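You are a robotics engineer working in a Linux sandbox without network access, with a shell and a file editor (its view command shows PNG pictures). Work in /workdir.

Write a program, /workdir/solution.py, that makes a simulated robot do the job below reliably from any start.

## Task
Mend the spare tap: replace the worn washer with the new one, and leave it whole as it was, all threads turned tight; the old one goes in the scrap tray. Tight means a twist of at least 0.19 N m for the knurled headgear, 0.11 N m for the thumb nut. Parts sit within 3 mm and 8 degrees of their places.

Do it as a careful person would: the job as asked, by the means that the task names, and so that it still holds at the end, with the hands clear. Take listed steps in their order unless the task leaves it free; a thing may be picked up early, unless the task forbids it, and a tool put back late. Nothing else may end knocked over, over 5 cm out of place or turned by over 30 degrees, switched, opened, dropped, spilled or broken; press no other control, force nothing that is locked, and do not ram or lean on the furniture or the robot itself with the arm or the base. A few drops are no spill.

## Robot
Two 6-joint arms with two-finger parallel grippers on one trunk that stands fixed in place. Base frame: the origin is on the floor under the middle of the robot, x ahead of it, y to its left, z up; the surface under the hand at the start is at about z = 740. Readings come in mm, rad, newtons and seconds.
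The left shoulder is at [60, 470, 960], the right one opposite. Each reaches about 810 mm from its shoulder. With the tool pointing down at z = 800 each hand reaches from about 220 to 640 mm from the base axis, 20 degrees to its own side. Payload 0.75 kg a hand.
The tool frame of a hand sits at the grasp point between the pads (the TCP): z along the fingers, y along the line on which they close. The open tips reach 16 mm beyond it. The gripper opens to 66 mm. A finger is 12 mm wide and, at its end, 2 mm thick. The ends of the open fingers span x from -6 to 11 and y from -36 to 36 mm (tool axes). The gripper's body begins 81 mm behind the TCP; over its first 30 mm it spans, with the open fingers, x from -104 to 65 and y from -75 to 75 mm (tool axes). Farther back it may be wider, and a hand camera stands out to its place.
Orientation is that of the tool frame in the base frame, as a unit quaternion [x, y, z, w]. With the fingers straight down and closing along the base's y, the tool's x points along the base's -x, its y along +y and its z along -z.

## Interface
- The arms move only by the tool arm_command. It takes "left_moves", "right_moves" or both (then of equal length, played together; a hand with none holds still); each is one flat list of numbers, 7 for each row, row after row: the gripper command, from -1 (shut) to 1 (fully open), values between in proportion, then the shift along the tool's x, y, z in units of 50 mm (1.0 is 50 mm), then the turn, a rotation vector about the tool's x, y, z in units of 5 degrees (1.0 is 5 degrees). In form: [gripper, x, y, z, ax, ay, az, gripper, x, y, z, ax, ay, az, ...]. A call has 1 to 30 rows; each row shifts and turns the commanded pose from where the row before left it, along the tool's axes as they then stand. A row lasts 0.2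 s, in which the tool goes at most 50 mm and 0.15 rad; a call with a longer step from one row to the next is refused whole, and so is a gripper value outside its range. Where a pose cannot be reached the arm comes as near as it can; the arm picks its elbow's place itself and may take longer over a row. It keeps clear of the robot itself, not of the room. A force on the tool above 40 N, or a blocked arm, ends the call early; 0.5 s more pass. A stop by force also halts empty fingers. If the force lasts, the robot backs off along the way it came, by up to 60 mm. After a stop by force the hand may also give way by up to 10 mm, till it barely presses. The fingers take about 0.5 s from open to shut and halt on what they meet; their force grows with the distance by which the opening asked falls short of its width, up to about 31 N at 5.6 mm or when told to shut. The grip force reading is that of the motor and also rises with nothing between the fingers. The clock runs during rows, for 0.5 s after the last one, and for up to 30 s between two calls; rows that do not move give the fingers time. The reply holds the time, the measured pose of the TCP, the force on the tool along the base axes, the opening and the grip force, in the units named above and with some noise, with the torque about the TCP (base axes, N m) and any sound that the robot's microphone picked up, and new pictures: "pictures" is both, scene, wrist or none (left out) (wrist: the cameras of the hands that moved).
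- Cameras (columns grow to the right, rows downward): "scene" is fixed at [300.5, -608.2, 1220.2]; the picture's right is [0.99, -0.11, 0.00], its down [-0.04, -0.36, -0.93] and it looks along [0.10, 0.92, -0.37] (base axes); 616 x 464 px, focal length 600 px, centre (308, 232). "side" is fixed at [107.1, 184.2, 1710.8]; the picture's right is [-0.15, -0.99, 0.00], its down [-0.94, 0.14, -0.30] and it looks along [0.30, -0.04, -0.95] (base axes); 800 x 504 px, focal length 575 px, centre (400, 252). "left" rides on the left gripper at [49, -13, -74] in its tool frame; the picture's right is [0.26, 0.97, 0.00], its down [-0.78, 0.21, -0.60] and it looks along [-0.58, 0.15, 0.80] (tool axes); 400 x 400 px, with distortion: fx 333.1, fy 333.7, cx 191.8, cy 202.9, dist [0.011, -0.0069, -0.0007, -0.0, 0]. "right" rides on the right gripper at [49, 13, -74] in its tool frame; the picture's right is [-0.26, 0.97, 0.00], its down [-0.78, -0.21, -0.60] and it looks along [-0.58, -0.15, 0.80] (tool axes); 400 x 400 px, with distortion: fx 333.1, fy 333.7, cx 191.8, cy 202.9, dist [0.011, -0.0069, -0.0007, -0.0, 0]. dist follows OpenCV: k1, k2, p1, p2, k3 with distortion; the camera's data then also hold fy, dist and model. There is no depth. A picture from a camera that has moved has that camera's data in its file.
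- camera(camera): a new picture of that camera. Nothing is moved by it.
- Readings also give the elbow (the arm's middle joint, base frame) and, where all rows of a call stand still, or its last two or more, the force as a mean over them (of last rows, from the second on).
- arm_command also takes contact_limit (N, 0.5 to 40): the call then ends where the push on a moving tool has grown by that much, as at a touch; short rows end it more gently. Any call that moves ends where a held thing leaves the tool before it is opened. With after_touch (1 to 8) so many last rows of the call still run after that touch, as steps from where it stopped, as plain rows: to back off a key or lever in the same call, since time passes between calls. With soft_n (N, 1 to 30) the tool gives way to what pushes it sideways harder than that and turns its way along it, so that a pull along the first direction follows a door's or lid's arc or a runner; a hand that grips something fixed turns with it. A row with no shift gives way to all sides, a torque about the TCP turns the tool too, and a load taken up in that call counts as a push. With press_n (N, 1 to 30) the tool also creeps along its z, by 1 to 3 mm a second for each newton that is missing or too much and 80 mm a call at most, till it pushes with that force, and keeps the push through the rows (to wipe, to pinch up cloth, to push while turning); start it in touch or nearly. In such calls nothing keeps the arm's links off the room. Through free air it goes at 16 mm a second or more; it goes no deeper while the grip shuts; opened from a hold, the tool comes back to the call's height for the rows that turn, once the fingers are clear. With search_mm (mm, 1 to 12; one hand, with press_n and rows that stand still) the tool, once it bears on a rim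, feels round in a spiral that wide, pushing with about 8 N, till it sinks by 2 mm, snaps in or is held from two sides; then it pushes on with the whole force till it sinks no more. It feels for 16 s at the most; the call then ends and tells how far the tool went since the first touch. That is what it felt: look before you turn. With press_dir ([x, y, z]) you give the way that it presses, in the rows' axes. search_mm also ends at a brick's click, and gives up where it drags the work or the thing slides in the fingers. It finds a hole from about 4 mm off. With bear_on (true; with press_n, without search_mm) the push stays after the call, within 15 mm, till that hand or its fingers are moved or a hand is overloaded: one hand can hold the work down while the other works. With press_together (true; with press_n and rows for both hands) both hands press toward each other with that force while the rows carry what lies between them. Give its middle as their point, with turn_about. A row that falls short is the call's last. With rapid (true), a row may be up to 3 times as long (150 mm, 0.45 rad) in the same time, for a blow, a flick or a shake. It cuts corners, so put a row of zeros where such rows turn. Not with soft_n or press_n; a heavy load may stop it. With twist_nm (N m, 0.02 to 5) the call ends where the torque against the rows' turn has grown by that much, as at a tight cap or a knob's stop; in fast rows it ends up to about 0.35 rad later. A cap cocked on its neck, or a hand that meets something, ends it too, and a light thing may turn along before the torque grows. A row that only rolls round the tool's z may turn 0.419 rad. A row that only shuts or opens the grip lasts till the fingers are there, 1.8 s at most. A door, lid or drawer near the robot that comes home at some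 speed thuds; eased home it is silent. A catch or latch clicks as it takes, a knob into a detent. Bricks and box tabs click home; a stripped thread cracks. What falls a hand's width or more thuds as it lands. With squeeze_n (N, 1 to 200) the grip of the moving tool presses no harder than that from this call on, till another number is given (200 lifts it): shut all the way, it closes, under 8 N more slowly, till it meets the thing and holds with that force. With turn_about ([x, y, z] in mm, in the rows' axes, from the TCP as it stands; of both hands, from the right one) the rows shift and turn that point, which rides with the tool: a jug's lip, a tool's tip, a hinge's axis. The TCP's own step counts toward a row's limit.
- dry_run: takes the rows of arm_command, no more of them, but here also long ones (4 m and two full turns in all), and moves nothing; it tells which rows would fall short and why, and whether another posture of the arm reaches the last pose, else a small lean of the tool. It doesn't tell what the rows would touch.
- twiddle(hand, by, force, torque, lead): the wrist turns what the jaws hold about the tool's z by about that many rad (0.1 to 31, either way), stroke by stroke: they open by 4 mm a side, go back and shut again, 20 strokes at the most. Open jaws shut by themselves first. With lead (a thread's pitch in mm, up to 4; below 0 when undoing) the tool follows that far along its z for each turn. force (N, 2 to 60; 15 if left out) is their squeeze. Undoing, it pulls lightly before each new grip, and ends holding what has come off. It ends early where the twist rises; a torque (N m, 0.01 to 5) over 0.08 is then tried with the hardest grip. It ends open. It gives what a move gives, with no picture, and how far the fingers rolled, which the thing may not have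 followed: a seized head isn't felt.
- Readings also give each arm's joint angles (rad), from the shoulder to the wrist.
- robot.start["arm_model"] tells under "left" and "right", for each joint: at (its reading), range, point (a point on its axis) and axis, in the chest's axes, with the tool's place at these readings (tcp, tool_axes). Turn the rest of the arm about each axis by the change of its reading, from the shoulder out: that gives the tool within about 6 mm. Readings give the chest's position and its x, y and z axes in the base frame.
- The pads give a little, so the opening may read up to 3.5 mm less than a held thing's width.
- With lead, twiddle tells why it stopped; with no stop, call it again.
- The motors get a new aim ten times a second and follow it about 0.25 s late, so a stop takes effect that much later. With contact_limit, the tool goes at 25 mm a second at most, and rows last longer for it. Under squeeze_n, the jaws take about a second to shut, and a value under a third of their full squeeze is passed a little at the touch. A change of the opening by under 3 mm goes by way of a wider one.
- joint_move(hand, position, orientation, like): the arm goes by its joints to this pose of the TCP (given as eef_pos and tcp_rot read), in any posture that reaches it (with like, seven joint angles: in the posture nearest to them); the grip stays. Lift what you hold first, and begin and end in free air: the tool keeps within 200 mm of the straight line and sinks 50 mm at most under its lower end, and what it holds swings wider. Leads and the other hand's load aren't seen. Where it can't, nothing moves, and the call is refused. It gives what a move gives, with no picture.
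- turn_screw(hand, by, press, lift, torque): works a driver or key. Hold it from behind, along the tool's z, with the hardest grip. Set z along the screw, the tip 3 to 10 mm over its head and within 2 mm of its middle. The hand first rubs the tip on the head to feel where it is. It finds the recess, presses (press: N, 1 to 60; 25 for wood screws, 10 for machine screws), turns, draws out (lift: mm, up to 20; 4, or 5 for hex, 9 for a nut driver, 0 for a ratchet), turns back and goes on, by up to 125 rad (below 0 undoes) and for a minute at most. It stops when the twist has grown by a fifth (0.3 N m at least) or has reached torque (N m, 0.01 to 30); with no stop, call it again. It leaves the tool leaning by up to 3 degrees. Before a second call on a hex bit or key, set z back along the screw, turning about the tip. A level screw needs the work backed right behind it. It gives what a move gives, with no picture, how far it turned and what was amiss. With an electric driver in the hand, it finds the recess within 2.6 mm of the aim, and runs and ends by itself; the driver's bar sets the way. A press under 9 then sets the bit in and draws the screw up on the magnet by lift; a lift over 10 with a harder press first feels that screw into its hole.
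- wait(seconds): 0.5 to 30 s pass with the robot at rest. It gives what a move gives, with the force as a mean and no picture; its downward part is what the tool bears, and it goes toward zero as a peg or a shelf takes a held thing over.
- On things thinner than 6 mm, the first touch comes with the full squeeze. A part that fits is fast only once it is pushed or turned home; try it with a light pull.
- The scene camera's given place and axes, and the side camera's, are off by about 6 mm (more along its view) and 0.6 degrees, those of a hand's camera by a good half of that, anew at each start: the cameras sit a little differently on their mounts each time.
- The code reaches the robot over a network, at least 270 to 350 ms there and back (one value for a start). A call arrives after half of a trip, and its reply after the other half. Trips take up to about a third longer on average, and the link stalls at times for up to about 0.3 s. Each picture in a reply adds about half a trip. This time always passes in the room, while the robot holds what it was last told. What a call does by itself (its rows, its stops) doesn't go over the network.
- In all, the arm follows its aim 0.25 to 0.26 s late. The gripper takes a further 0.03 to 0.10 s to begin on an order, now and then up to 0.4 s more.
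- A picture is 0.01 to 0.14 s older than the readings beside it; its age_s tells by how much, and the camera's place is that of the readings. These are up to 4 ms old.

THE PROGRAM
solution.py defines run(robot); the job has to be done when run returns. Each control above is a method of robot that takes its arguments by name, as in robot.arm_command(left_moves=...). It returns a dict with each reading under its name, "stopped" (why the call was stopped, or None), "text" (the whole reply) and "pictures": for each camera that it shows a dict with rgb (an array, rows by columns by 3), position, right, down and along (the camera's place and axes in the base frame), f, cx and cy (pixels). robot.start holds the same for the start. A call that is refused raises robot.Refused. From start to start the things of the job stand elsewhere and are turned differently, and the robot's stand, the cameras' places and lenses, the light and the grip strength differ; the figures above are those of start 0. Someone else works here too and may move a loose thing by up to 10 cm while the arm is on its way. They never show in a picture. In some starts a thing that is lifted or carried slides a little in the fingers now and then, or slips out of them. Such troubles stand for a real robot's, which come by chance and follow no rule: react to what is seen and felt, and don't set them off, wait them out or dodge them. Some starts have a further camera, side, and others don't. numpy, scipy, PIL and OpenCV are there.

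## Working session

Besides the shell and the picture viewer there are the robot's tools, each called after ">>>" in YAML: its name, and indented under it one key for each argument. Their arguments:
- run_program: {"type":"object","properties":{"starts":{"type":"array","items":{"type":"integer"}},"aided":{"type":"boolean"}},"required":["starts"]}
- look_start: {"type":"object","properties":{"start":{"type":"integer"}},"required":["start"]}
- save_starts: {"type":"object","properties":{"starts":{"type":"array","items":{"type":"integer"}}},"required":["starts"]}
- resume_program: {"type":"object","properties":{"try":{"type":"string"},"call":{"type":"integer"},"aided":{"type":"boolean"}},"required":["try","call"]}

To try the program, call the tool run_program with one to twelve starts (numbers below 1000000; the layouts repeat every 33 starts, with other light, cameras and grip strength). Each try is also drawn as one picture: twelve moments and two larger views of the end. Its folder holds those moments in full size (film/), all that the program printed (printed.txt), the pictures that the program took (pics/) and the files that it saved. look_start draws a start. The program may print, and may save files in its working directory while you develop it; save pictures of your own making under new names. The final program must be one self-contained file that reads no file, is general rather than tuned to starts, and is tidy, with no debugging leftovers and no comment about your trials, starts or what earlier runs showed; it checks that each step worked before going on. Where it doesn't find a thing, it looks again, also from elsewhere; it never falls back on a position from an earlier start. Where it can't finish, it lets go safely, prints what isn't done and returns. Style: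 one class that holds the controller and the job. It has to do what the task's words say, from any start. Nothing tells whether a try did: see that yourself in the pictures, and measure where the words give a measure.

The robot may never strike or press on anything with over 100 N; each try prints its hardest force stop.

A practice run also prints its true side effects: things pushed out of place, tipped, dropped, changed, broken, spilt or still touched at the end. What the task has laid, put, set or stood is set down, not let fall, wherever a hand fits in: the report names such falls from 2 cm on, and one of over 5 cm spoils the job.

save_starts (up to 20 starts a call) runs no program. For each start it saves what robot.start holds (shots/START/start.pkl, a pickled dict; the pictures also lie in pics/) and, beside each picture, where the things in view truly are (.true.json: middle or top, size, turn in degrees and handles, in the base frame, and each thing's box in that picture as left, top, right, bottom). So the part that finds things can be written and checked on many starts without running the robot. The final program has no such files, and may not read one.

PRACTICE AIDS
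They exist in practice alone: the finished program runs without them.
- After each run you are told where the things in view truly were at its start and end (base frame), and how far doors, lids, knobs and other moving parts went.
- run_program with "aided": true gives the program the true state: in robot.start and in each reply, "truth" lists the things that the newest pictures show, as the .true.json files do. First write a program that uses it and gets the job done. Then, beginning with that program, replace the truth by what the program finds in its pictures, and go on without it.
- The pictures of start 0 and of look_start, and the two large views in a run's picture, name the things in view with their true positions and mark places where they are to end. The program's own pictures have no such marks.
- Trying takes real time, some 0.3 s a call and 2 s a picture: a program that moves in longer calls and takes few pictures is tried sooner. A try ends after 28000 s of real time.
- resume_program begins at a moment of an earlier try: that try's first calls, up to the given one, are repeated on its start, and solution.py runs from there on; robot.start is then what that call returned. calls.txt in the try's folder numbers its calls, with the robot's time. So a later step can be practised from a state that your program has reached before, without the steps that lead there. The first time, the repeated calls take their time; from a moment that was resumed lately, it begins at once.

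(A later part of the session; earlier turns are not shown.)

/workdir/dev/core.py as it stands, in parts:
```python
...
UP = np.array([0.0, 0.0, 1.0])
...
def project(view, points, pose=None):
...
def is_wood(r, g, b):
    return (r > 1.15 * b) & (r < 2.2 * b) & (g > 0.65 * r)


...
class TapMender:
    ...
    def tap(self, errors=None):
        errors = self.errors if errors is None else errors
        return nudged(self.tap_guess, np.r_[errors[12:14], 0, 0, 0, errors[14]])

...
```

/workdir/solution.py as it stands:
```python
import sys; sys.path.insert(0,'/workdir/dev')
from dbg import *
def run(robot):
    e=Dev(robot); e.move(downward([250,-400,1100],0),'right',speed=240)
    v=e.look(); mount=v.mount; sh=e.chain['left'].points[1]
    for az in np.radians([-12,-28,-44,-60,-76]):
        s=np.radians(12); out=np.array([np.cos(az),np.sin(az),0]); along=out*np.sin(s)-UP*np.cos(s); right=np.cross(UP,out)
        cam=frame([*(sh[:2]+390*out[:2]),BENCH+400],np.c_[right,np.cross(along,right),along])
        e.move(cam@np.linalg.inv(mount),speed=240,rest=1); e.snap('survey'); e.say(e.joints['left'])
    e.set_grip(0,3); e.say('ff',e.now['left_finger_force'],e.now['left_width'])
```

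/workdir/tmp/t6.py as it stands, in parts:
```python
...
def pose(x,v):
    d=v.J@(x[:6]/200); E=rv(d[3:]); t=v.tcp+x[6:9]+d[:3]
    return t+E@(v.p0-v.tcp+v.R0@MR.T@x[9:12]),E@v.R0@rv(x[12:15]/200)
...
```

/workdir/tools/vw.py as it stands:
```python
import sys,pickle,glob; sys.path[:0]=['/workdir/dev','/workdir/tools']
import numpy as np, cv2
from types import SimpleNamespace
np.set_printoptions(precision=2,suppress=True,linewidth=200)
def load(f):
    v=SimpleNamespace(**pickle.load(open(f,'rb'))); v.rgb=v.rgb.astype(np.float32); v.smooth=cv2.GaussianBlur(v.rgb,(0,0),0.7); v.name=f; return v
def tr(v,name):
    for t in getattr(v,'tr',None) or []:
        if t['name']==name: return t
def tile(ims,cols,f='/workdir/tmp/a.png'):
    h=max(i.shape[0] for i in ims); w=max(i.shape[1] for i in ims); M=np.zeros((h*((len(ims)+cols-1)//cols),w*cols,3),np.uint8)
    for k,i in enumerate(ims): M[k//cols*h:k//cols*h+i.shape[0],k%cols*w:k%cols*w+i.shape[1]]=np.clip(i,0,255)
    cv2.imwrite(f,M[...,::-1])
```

View /workdir/tmp/a.png

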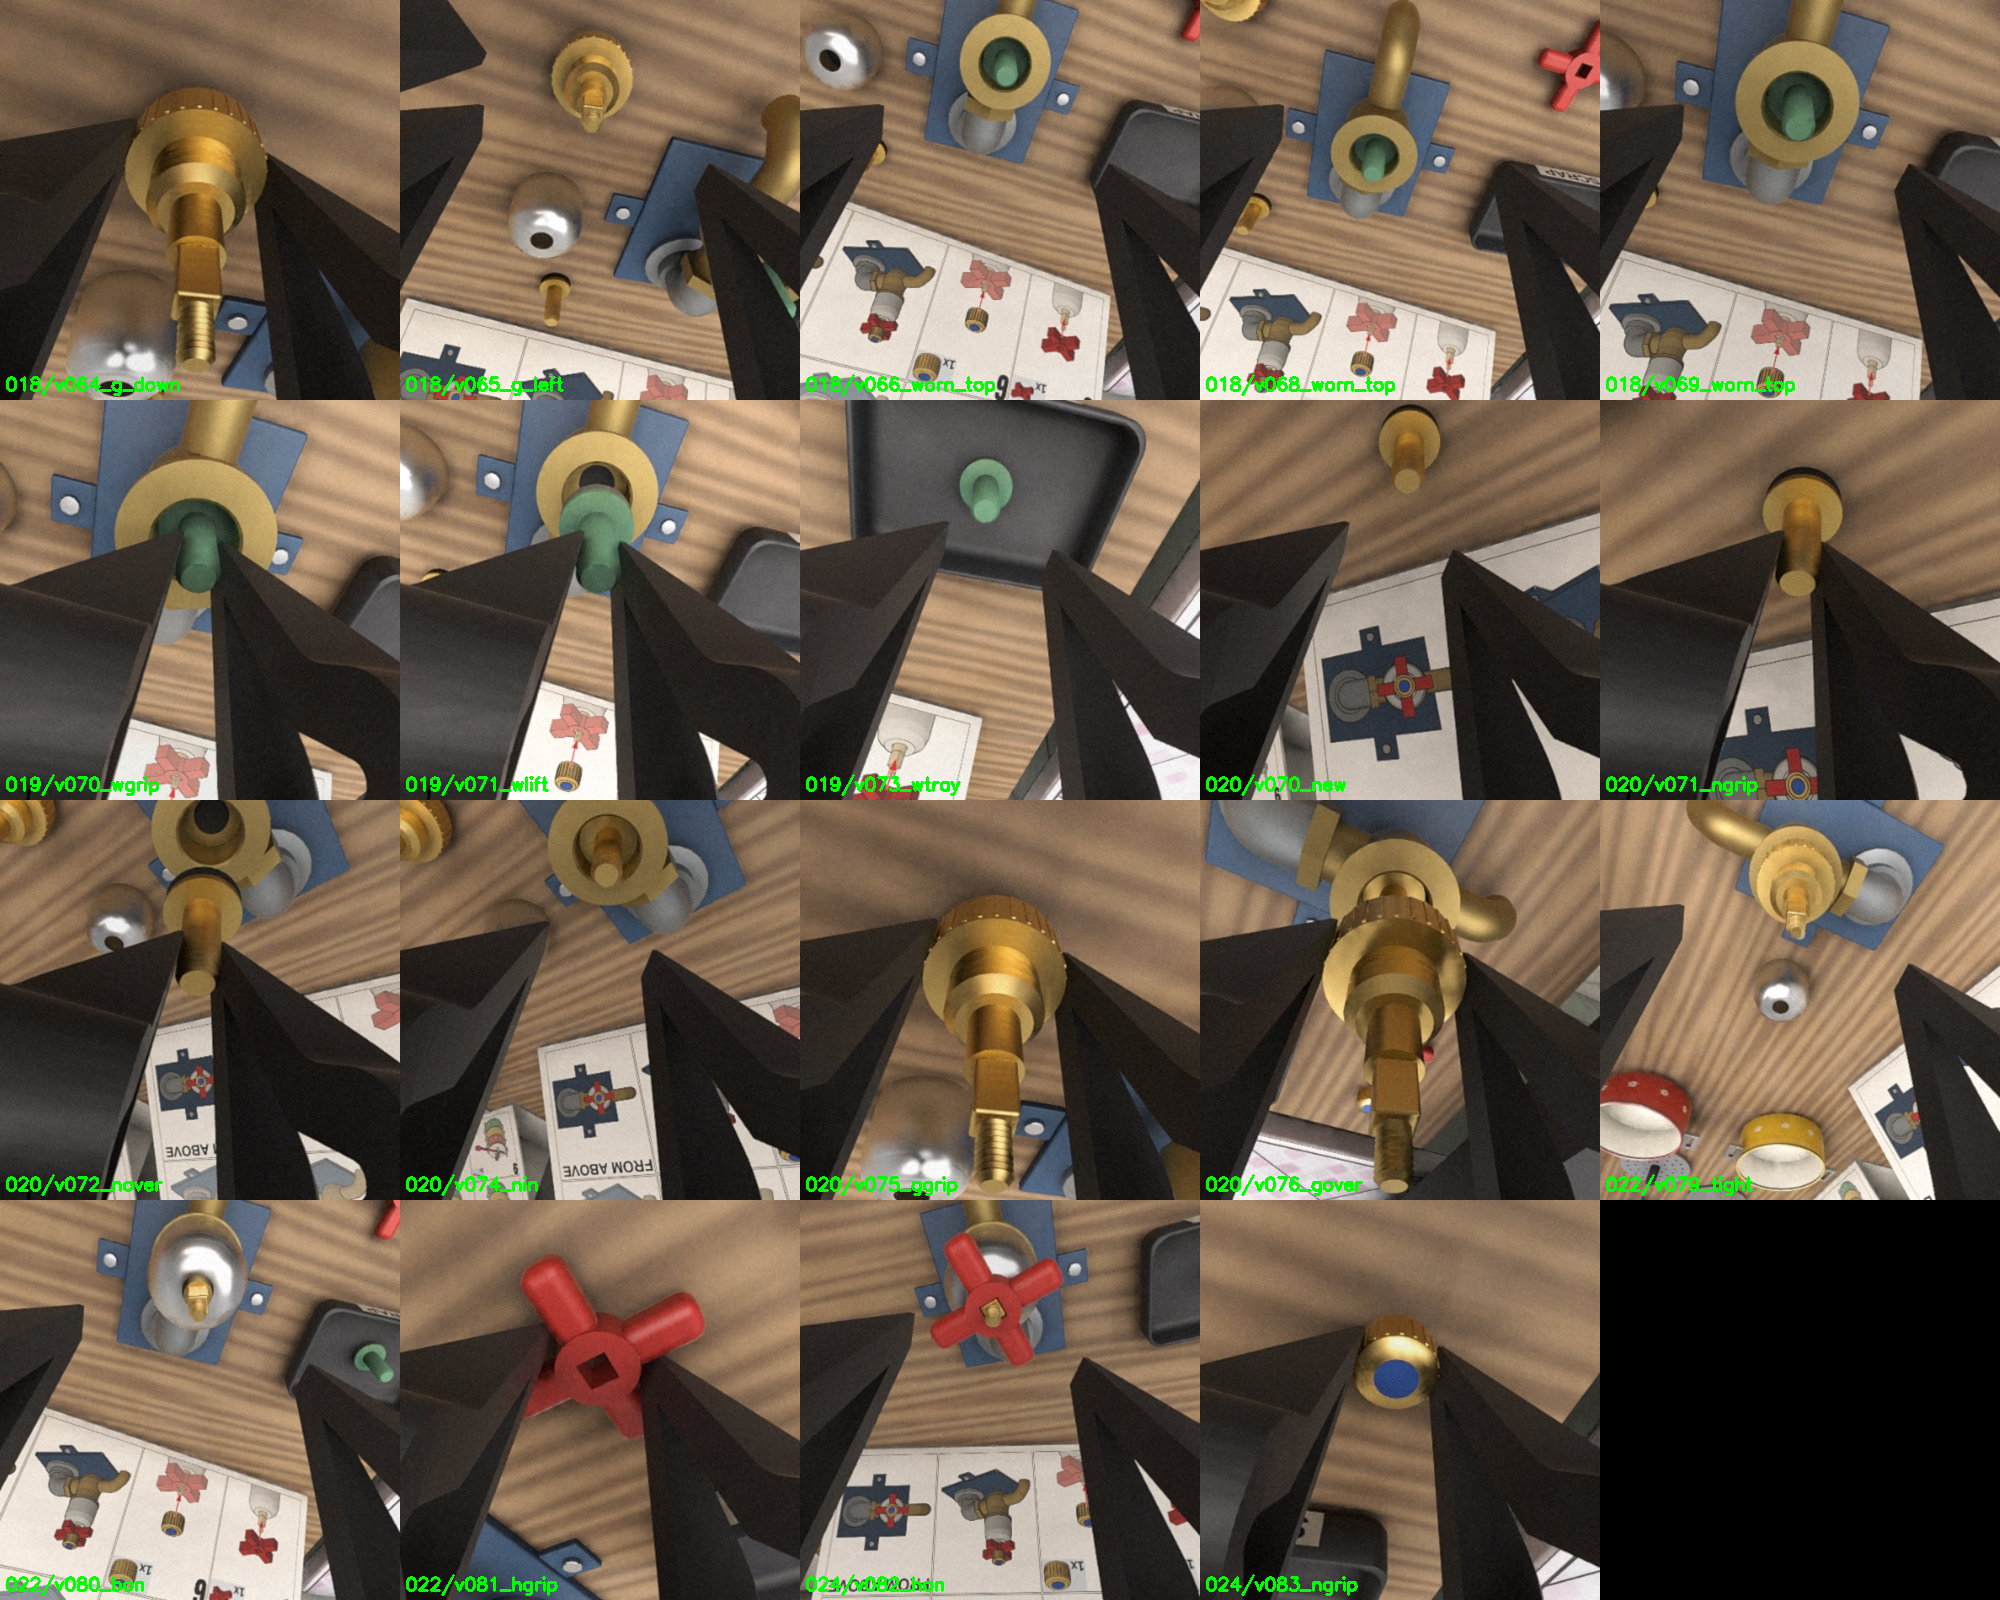

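```bash
cd /workdir && cat > tmp/a.py <<'E'
import sys; sys.path.insert(0,'/workdir/tools')
from vw import *
from core import *
ims=[]
fs=['027_start0/v003*','027_start19/v003*','027_start22/v004*','027_start29/v004*','027_start5/v003*','027_start12/v003*','018_start1/v065*','020_start1/v071*','015_start1/v030*','016_start1/v039*','020_start1/v074*','027_start18/v004*']
for f in fs:
    v=load(glob.glob('runs/'+f+'left.pkl')[0]); L=np.log(v.smooth+6); w=is_wood(*v.smooth.transpose(2,0,1))
    ref=np.median(L[w],0); D=L-ref; u=D[...,0]-D[...,1]; y=D[...,1]-D[...,2]; I=D[...,1]
    print(f,np.exp(ref),w.mean().round(2),'u',np.percentile(u[w],[2,16,84,98]),'y',np.percentile(y[w],[2,16,84,95]),'I',np.percentile(I[w],[2,16,84,98]))
    ims+= [v.rgb, np.stack([128+u*400,128+y*400,128+I*0],-1)]
tile(ims,6)
E
python3 tmp/a.py
```

```text
027_start0/v003* [138.77 118.54  97.33] 0.54 u [-0.07 -0.02  0.01  0.03] y [-0.08 -0.02  0.02  0.04] I [-0.55 -0.12  0.1   0.18]
027_start19/v003* [154.16 127.81 102.95] 0.67 u [-0.11 -0.03  0.01  0.03] y [-0.18 -0.06  0.02  0.03] I [-1.35 -0.35  0.12  0.22]
027_start22/v004* [121.99 100.9   78.08] 0.66 u [-0.18 -0.13  0.01  0.02] y [-0.18 -0.14  0.02  0.04] I [-1.32 -0.58  0.16  0.26]
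027_start29/v004* [140.11 115.79  91.28] 0.6 u [-0.13 -0.04  0.01  0.03] y [-0.18 -0.05  0.02  0.04] I [-1.03 -0.44  0.15  0.25]
027_start5/v003* [150.83 132.56 112.03] 0.57 u [-0.07 -0.03  0.01  0.04] y [-0.12 -0.04  0.03  0.04] I [-1.37 -0.19  0.13  0.21]
027_start12/v003* [175.33 152.72 124.22] 0.51 u [-0.07 -0.02  0.02  0.05] y [-0.11 -0.03  0.02  0.04] I [-0.71 -0.13  0.1   0.18]
018_start1/v065* [143.85 115.59  89.09] 0.69 u [-0.16 -0.09  0.01  0.03] y [-0.21 -0.14  0.02  0.06] I [-1.24 -0.9   0.18  0.31]
020_start1/v071* [117.72  94.55  73.53] 0.73 u [-0.16 -0.1   0.    0.02] y [-0.21 -0.15  0.02  0.04] I [-1.38 -1.19  0.23  0.35]
015_start1/v030* [173.75 143.74 113.49] 0.72 u [-0.16 -0.08  0.01  0.03] y [-0.19 -0.14  0.02  0.03] I [-1.24 -0.89  0.13  0.25]
016_start1/v039* [134.42 108.4   85.19] 0.5 u [-0.16 -0.11  0.01  0.08] y [-0.22 -0.18  0.02  0.05] I [-1.29 -1.07  0.21  0.31]
020_start1/v074* [121.78  98.82  73.8 ] 0.63 u [-0.16 -0.11  0.02  0.04] y [-0.27 -0.21 -0.01  0.17] I [-1.53 -1.13  0.2   0.31]
027_start18/v004* [120.31  97.18  76.51] 0.67 u [-0.15 -0.09  0.02  0.04] y [-0.2  -0.14  0.02  0.04] I [-1.2  -0.77  0.18  0.3 ]
```

View /workdir/tmp/a.png

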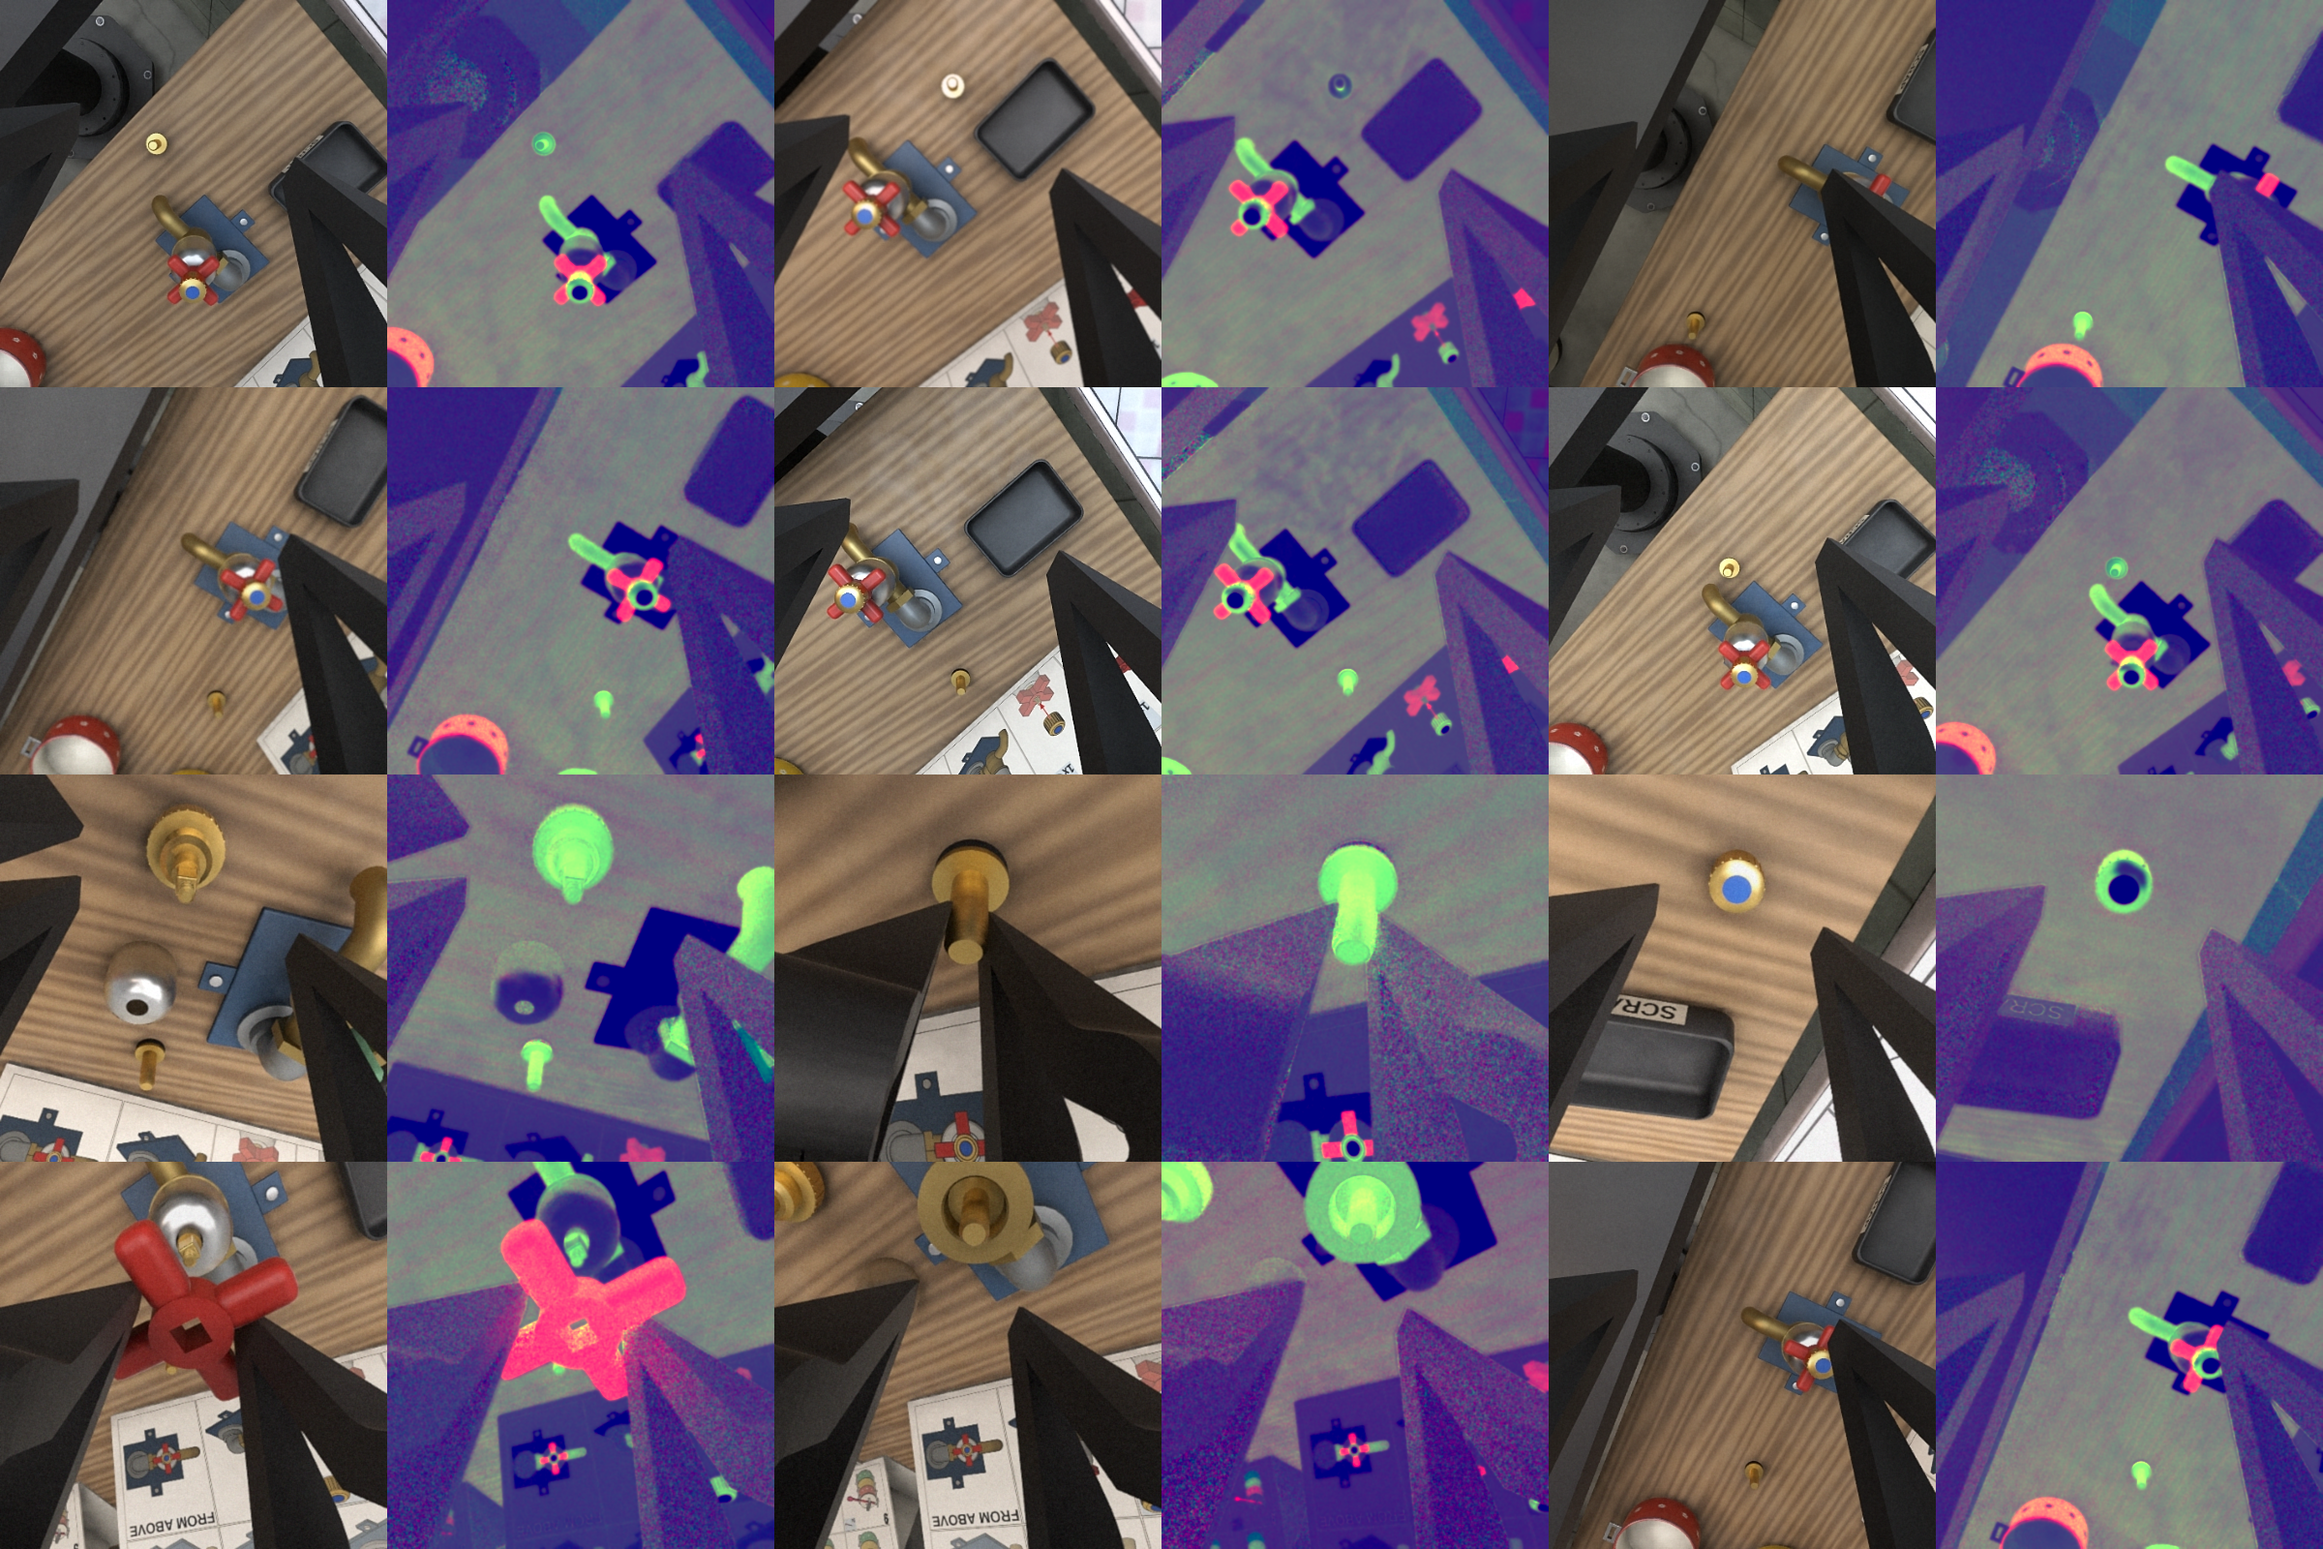

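```bash
cd /workdir && for r in 013 014 017 020 021 025 026; do echo "== $r"; tail -n +3 runs/${r}_start1/solution.py | cut -c1-250; done; cut -c1-200 runs/021_start1/log.txt | head -50
```

```text
== 013
def run(robot):
    e=Dev(robot,'/workdir/runs/012_start1/state_s1.pkl')
    z=157.5
    for k in range(6):
        e.set_grip(34,2); e.say('open',e.st(),e.parts(['thumb nut']))
        e.roll(-300,23.5); 
        n=e.settle(e.at(z,-200),tries=4); e.say('settle',n,e.st())
        e.set_grip(0,3); e.say('grip',e.st())
        for j in range(2):
            e.move(raised(e.tool(),0.5)); e.roll(150,20,rest=2); e.say('rolled',e.st()); e.say('   ',e.parts(['thumb nut']))
        e.mark(f's{k+2}')
        e.snap('rolled','right')
        top=e.truth('thumb nut')['foot_top_z'][1]-740; z=top+4.5
        if top>163: break
== 014
def run(robot):
    e=Dev(robot,'/workdir/runs/013_start1/state_s7.pkl')
    e.observer()
    for k in range(7):
        top=e.truth('thumb nut')['foot_top_z'][1]-740; z=top+4.5
        e.move(raised(e.tool(),1.0))
        e.strokes(300,0); e.say('rolled',e.st()); e.say('   ',e.parts(['thumb nut']))
        e.mark(f's{k+8}')
        e.snap('rolled','right')
    e.move(raised(e.tool(),20),speed=30,contact_limit=10); e.say('lift',e.st()); e.say('   ',e.parts(['thumb nut'])); e.snap('lift','right'); e.snap('lift'); e.mark('lift')
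== 017
def run(robot):
    e=Dev(robot,'/workdir/runs/016_start1/state_blift.pkl')
    e.go(200,0,40,-110,tries=0); e.go(60,0,40,-110,tries=1); e.go(28,0,40,-110,tries=0,speed=30); e.snap('b_down'); e.set_grip(66); e.say(e.st()); e.lift(60); e.snap('b_left'); e.say(e.parts(cam='left'))
    e.go(200,0,40,-110,tries=0); e.go(190,0,tries=0); e.snap('gear_top'); e.snap('gear_top','right')
    e.go(190,-200,tries=0);e.go(150,-200); e.snap('gear_top'); e.go(98,-200); e.mark('atgear'); e.snap('atgear')
    e.set_grip(0,3); e.say(e.st()); e.snap('ggrip'); e.snap('ggrip','right')
    for d in (3,3,3,3,3,5,10,30,60,180):
        e.roll(d,rest=2); e.say(d,e.st())
        if d>=10: e.say(e.parts(['knurled headgear']))
    for k in range(8):
        e.move(raised(e.tool(),1.2))
        e.strokes(300,0,50); e.say('rolled',e.st()); e.say('   ',e.parts(['knurled headgear']))
        e.mark(f'g{k}')
    e.lift(15,speed=30,contact_limit=15); e.say(e.parts(['knurled headgear','worn washer'])); e.snap('glift'); e.snap('glift','right'); e.mark('glift')
== 020
def run(robot):
    e=Dev(robot,'/workdir/runs/018_start1/state_overworn.pkl')
    e.set_grip(30); e.go(99,0,dx=2.5,tries=3); e.set_grip(0,3)
    for z in (105,112,122,140): e.go(z,0,dx=2.5,tries=0,speed=40)
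    e.go(200,0,tries=0)
    e.put(44,0,55,165,30); e.lift(60)
    L=dict(lean=12,dx=2.5)
    e.go(200,0,55,165,tries=0); e.go(150,-50,117,-88,tries=0,**L); e.go(90,-50,118,-88,tries=2,**L); e.snap('new'); e.go(41,-50,118,-88,tries=3,**L); e.set_grip(0,3); e.say(e.st()); e.snap('ngrip')
    e.go(150,-50,117,-88,tries=0,**L); e.go(160,-50,tries=2,**L); e.snap('nover'); e.go(124,-50,**L); e.say(e.parts(['new washer'])); e.mark('nover'); e.snap('nover','right')
    for z in (112,104,99): e.go(z,-50,tries=0,speed=30,contact_limit=10,**L); e.say('    ',e.parts(['new washer']))
    e.set_grip(30); e.lift(60); e.snap('nin'); e.say(e.parts(['new washer'])); e.mark('nin')
    e.set_grip(66); e.go(200,0,tries=0); e.go(200,0,-55,-100,tries=0); e.go(110,0,-55,-100,tries=2); e.go(29,0,-55,-100,tries=3); e.set_grip(0,3); e.say(e.st()); e.snap('ggrip')
    e.go(100,0,-55,-100,tries=0); e.go(200,0,-55,-100,tries=0); e.go(200,100,tries=0); e.go(150,100,tries=1); e.go(131,100); e.say(e.parts(['knurled headgear','new washer'])); e.snap('gover'); e.snap('gover','right'); e.mark('gover')
    for z in (120,112,107,104): e.go(z,100,tries=0,speed=30,contact_limit=10); e.say('    ',e.parts(['knurled headgear','new washer']))
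    e.snap('gin','right'); e.mark('gin')
== 021
def run(robot):
    e=Dev(robot,'/workdir/runs/020_start1/state_gin.pkl'); P=lambda:e.say('    ',e.parts(['knurled headgear']))
    e.go(101,100,tries=0,speed=30); P()
    e.roll(-300,twist_nm=0.15); e.say(e.st()); P()
    for k in range(4):
        e.set_grip(50); e.roll(300,23); e.go(100-1.0*k,100,tries=2); e.set_grip(0,3); e.mark(f't{k}')
        ok=e.roll(-300,twist_nm=0.15); e.say(ok,e.st()); P()
        if not ok: break
    e.mark('snug')
    for k in range(14):
        e.roll(-4,rest=2); e.say(e.st()); P()
    e.mark('over')
== 025
def run(robot):
    e=Dev(robot,'/workdir/runs/024_start1/state_over.pkl'); P=lambda:e.parts(['thumb nut','knurled headgear'])
    e.lose_aim(); e.set_grip(34); e.roll(200,23); e.go(156,-25,tries=2); e.set_grip(0,3); e.mark('pre')
    for k in range(24):
        e.roll(-3,rest=2); m=[e.now['left_torque'][2]]+[e.call('arm_command',left_moves=np.ravel(e.still(1)).tolist())['left_torque'][2] for _ in range(1)]
        e.say(e.st().split('F')[0],m,e.now['left_width'],P())
== 026
def run(robot):
    e=Dev(robot,'/workdir/runs/011_start1/state_cal.pkl'); L=[]
    def step(tag,dq,speed=60,rest=0,rows=None):
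        a=e.aim['left']+dq; e.play((rows or e.rows_to(a,'left',speed))+e.still(rest)); e.aim['left']=a
        L.append((tag,a.copy(),e.joints['left'].copy(),np.r_[e.now['left_wrist_force'],e.now['left_torque']]))
    e.move(e.at(260,-20)); e.move(e.at(240,-20))
    J=lambda:e.forward(e.aim['left'])[1]
    for k in range(24): step('down2',np.linalg.solve(J(),[0,0,-2,0,0,0]))
    for k in range(16): step('roll',np.r_[0,0,0,0,0,0.05*(-1)**k])
    for k in range(16): step('up3',np.linalg.solve(J(),[0,0,3,0,0,0]))
    for k in range(8): step('down6',np.linalg.solve(J(),[0,0,-6,0,0,0]),speed=15)
    for k in range(6): step('still',np.zeros(6))
    for k in range(10): step('j4',np.r_[0,0,0,0,0.002,0])
    for k in range(6): e.grip['left']=(-1)**k*0.5; step('grip',np.zeros(6))
    for k in range(12): step('j0',np.r_[0.002,0,0,0,0,0])
    pickle.dump(L,open('L.pkl','wb'))
[447 668s] go 101 100 0 0 None tcp [ -0.03  -0.07 103.06] lean [-0.    0.15] yaw 99.4 F [-2.6, 3.6, 5.7] M [0.14, -0.03, -0.07] w 37.1 ff 32.4
[448 668s]      knurled headgear [ -0.55  -2.86 114.  ] y18.0 t0 z[ 76. 152.]
[449 673s] tcp [  0.03   0.12 101.43] lean [-0.05 -0.24] yaw 160.4 F [-0.9, -0.2, 2.3] M [0.02, 0.07, 0.04] w 37.1 ff 32.5
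[450 673s]      knurled headgear [ -0.55  -2.86 112.  ] y79.0 t0 z[ 74. 150.]
[455 683s] go 100.0 100 0 0 -1 tcp [  0.27   0.02 100.47] lean [-0.    0.31] yaw 100.1 F [-2.7, 3.4, -1.7] M [-0.06, -0.04, 0.1] w 50.0 ff 0.0
[456 684s] MARK t0 456
[457 691s] True tcp [-0.43  0.01 99.58] lean [0.08 0.32] yaw 160.1 F [-0.3, 0.2, -1.2] M [-0.07, 0.07, 0.15] w 37.4 ff 33.4
[458 691s]      knurled headgear [ -0.55  -2.86 111.  ] y139.0 t0 z[ 73. 148.]
[463 700s] go 99.0 100 0 0 -1 tcp [ 0.45  0.02 99.96] lean [-0.09  0.22] yaw 99.9 F [1.8, -2.3, 1.0] M [0.02, 0.08, 0.09] w 50.3 ff 0.0
[464 702s] MARK t1 464
[465 706s] True tcp [-0.15 -0.09 98.67] lean [0.05 0.2 ] yaw 160.7 F [3.1, -3.6, 0.8] M [0.04, 0.12, 0.17] w 37.1 ff 33.1
[466 706s]      knurled headgear [ -0.55  -2.86 109.  ] y-160.0 t0 z[ 71. 147.]
[471 715s] go 98.0 100 0 0 -1 tcp [-0.34  0.22 98.57] lean [-0.01  0.3 ] yaw 100.1 F [-1.1, 1.2, -0.8] M [-0.06, 0.0, 0.06] w 50.3 ff 0.0
[472 717s] MARK t2 472
[473 722s]   ! arm_command {'stopped': 'stopped in row 10 (left hand): the torque grew by the amount asked; the commanded pose is now the measured one', 'stopped in row 10 (left hand)': 'the torque gr
[473 722s] False tcp [-0.05 -0.6  97.86] lean [0.12 0.05] yaw -77.2 F [2.9, -1.3, 1.0] M [0.07, 0.31, -0.36] w 36.7 ff 33.7
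[474 722s]      knurled headgear [ -0.55  -2.86 108.  ] y24.0 t0 z[ 70. 146.]
[474 722s] MARK snug 474
[475 724s] tcp [-0.06 -0.6  97.86] lean [ 0.18 -0.01] yaw -79.4 F [1.02, -1.31, 0.38] M [0.14, 0.02, 0.42] w 36.7 ff 33.4
[476 724s]      knurled headgear [ -0.55  -2.86 108.  ] y21.0 t0 z[ 70. 146.]
[477 725s] tcp [-0.07 -0.6  97.85] lean [ 0.06 -0.08] yaw -83.5 F [0.59, -1.24, 0.06] M [0.18, -0.14, 0.39] w 36.7 ff 32.9
[478 725s]      knurled headgear [ -0.55  -2.86 108.  ] y18.0 t0 z[ 70. 146.]
[479 727s] tcp [-0.08 -0.39 97.84] lean [-0.07 -0.14] yaw -87.1 F [1.23, -3.58, 2.33] M [0.08, -0.09, 0.6] w 37.1 ff 33.1
[480 727s]      knurled headgear [ -0.55  -2.86 108.  ] y16.0 t0 z[ 70. 146.]
[481 729s] tcp [-0.17  0.82 98.05] lean [-0.26  0.05] yaw -90.9 F [-1.1, -0.07, 2.27] M [-0.03, 0.07, 0.59] w 37.1 ff 33.0
[482 729s]      knurled headgear [ -0.55  -2.86 108.  ] y16.0 t0 z[ 70. 146.]
[483 731s] tcp [ 0.46  1.92 97.78] lean [-0.27  0.41] yaw -95.2 F [-1.55, 2.12, 2.13] M [-0.06, -0.01, 0.6] w 37.1 ff 33.5
[484 731s]      knurled headgear [ -0.55  -2.86 108.  ] y16.0 t0 z[ 70. 146.]
[485 733s] tcp [ 0.76  3.32 97.88] lean [-0.21  0.51] yaw -99.6 F [-1.35, 2.13, 4.54] M [-0.04, -0.22, 0.34] w 36.7 ff 32.6
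[486 733s]      knurled headgear [ -0.55  -2.86 108.  ] y16.0 t0 z[ 70. 146.]
[487 735s] tcp [ 1.46  4.32 97.98] lean [-0.4   0.56] yaw -103.0 F [-2.35, 3.21, 4.06] M [0.01, -0.21, 0.46] w 36.7 ff 32.4
[488 735s]      knurled headgear [ -0.55  -2.86 108.  ] y16.0 t0 z[ 70. 146.]
[489 737s] tcp [ 1.77  5.43 97.89] lean [-0.55  0.79] yaw -106.8 F [-3.62, 5.75, 3.27] M [-0.03, -0.18, 0.51] w 36.7 ff 32.2
[490 737s]      knurled headgear [ -0.55  -2.86 108.  ] y16.0 t0 z[ 70. 146.]
[491 739s] tcp [ 2.87  6.41 98.01] lean [-0.31  0.86] yaw -111.5 F [0.4, 2.78, 5.24] M [0.17, -0.02, 0.21] w 35.7 ff 29.4
[492 739s]      knurled headgear [ -0.55  -2.86 108.  ] y16.0 t0 z[ 70. 146.]
[493 742s] tcp [ 3.78  7.61 97.82] lean [-0.22  0.95] yaw -115.5 F [-0.51, 5.15, 5.56] M [0.02, 0.03, 0.21] w 35.0 ff 27.3
[494 742s]      knurled headgear [ -0.55  -2.86 108.  ] y16.0 t0 z[ 70. 146.]
[495 744s] tcp [ 4.86  8.21 97.91] lean [-0.28  0.82] yaw -119.0 F [-0.5, 4.7, 4.84] M [0.17, 0.02, 0.35] w 34.3 ff 32.2
[496 744s]      knurled headgear [ -0.55  -2.86 108.  ] y16.0 t0 z[ 70. 146.]
[497 746s] tcp [ 5.96  8.8  98.01] lean [-0.18  0.9 ] yaw -122.6 F [-0.38, 4.72, 3.69] M [0.12, -0.02, 0.37] w 33.7 ff 29.8
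[498 746s]      knurled headgear [ -0.55  -2.86 108.  ] y16.0 t0 z[ 70. 146.]
[499 748s] tcp [ 7.46  9.48 98.12] lean [0.06 0.92] yaw -127.6 F [-0.41, 7.34, 1.68] M [-0.14, -0.15, -0.1] w 32.6 ff 32.2
[500 748s]      knurled headgear [ -0.55  -2.86 108.  ] y16.0 t0 z[ 70. 146.]
[501 750s] tcp [ 8.94 10.07 97.82] lean [0.09 0.84] yaw -131.2 F [0.53, 6.67, 0.75] M [-0.07, -0.04, 0.08] w 31.3 ff 28.0
[502 750s]      knurled headgear [ -0.55  -2.86 108.  ] y16.0 t0 z[ 70. 146.]
[502 750s] MARK over 502
```

```bash
cd /workdir && cp dev/core.py dev/core_old.py && cat > tmp/a.py <<'E'
import sys; sys.path.insert(0,'/workdir/tools')
from vw import *
from core import *
# side-on rectified views: resample picture on the vertical plane through the tap axis facing the camera
def rect(f,z0,z1,r,k=12):
    v=load(glob.glob(f)[0]); c=v.tap[:3,3]; d=v.pose[:3,3]-c; d[2]=0; d/=np.linalg.norm(d); s=np.cross(UP,d)
    a,b=np.meshgrid(np.arange(-r,r,1/k),np.arange(z1,z0,-1/k))
    P=c+a[...,None]*s+b[...,None]*UP; px=project(v,P).astype(np.float32)
    im=cv2.remap(v.rgb,px[...,0],px[...,1],cv2.INTER_CUBIC).clip(0,255).astype(np.uint8)
    for z in range(int(z0),int(z1)):
        if z%5==0: y=int((z1-z)*k); im[y:y+1,::3]=(0,255,255); cv2.putText(im,str(z),(0,y),0,0.45,(255,255,255),1)
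    for x in range(-int(r),int(r)):
        if x%5==0: im[::3,int((x+r)*k)]=(0,255,255)
    print(f,np.degrees(np.arctan2(v.pose[2,3]-c[2]-110,np.hypot(*(v.pose[:2,3]-c[:2])))))
    return im
tile([rect('runs/017*/v053*right.pkl',60,160,32,10),rect('runs/016*/v043*right.pkl',60,160,32,10),rect('runs/015*/v032*right.pkl',60,160,32,10)],3)
E
python3 tmp/a.py
```

```text
runs/017*/v053*right.pkl 13.940527582191354
runs/016*/v043*right.pkl 13.971643948918608
runs/015*/v032*right.pkl 13.892960433348739
```

View /workdir/tmp/a.png

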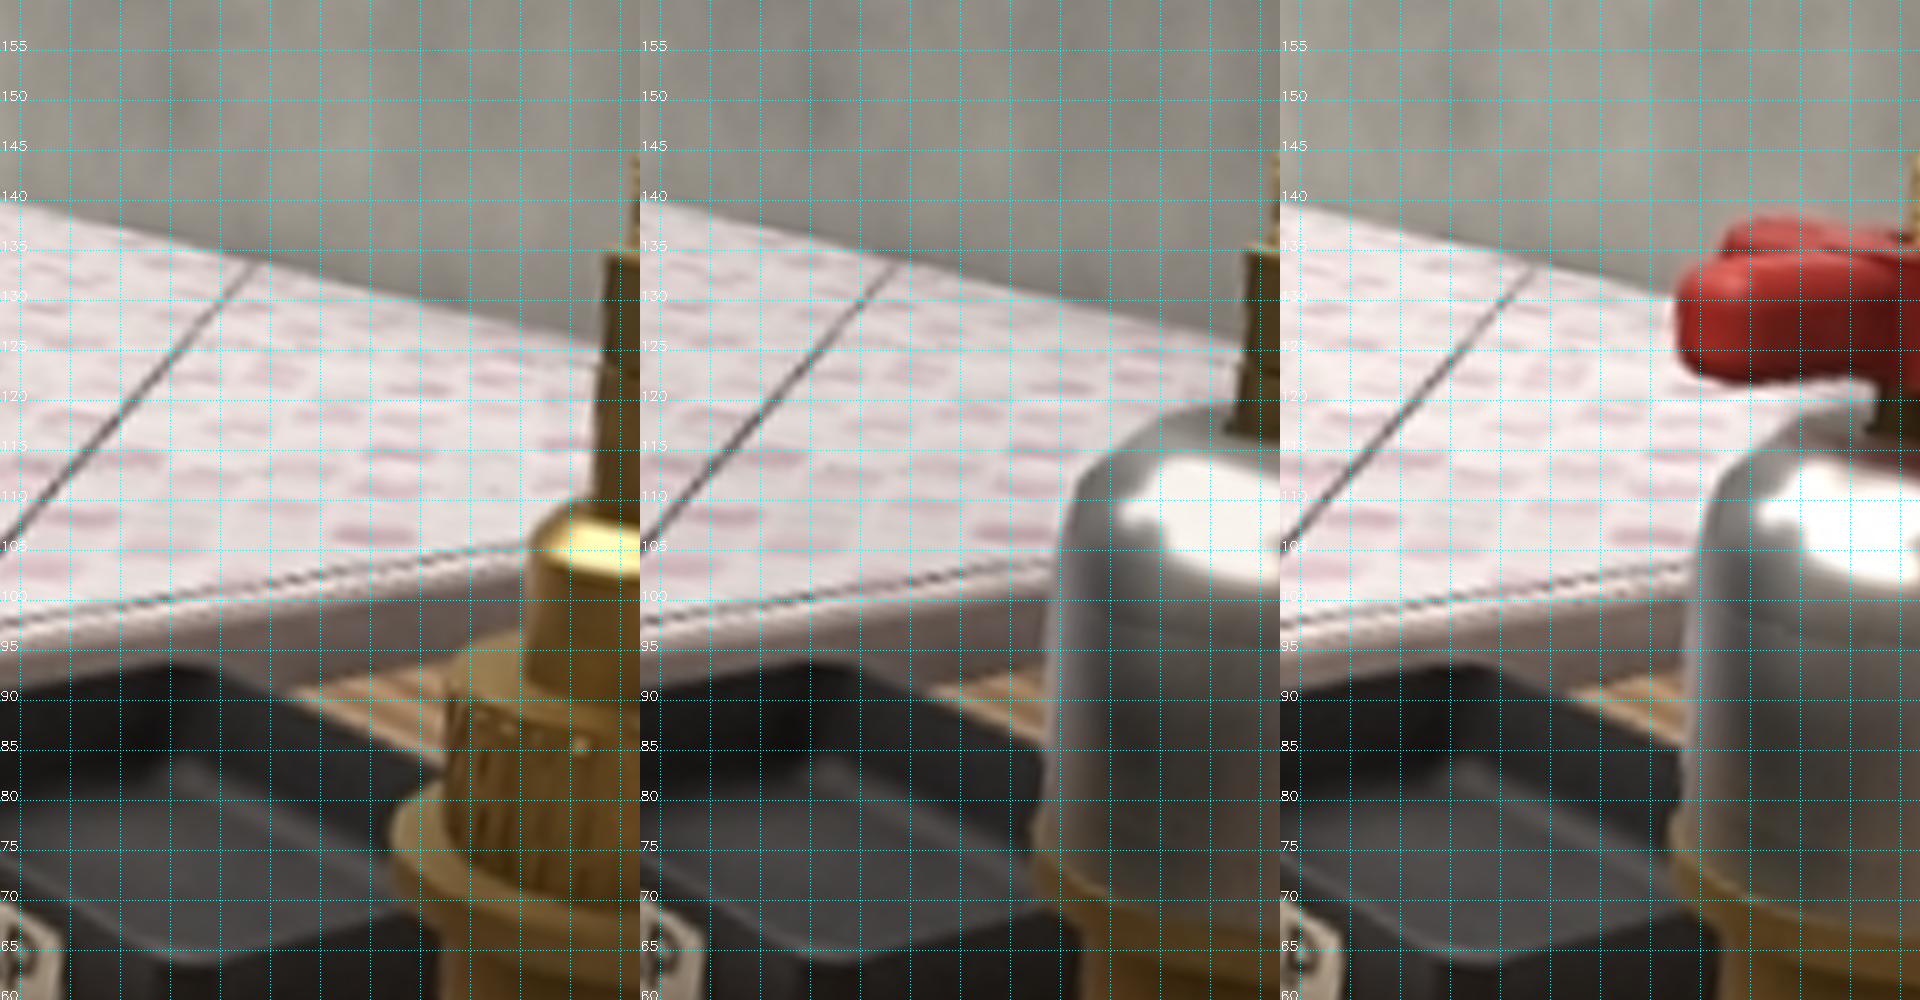

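```bash
cd /workdir && sed -i 's/P=c+a\[...,None\]\*s+b/P=c+(a[...,None]+33+(b[...,None]-110)*0.025)*s+b/' tmp/a.py && sed -i "s#rect('runs/015\*/v032\*right.pkl',60,160,32,10)#rect('runs/012*/v0*right.pkl',60,160,32,10)#" tmp/a.py && ls runs/012*/ runs/011* | grep right | head; python3 tmp/a.py
```

```text
v010_pre_right.pkl
v010_pre_right.png
v012_grip_right.pkl
v012_grip_right.png
v014_tw_right.pkl
v014_tw_right.png
v010_grip_right.pkl
v010_grip_right.png
v012_rolled_right.pkl
v012_rolled_right.png
runs/017*/v053*right.pkl 13.940527582191354
runs/016*/v043*right.pkl 13.971643948918608
runs/012*/v0*right.pkl 14.32592030076819
```

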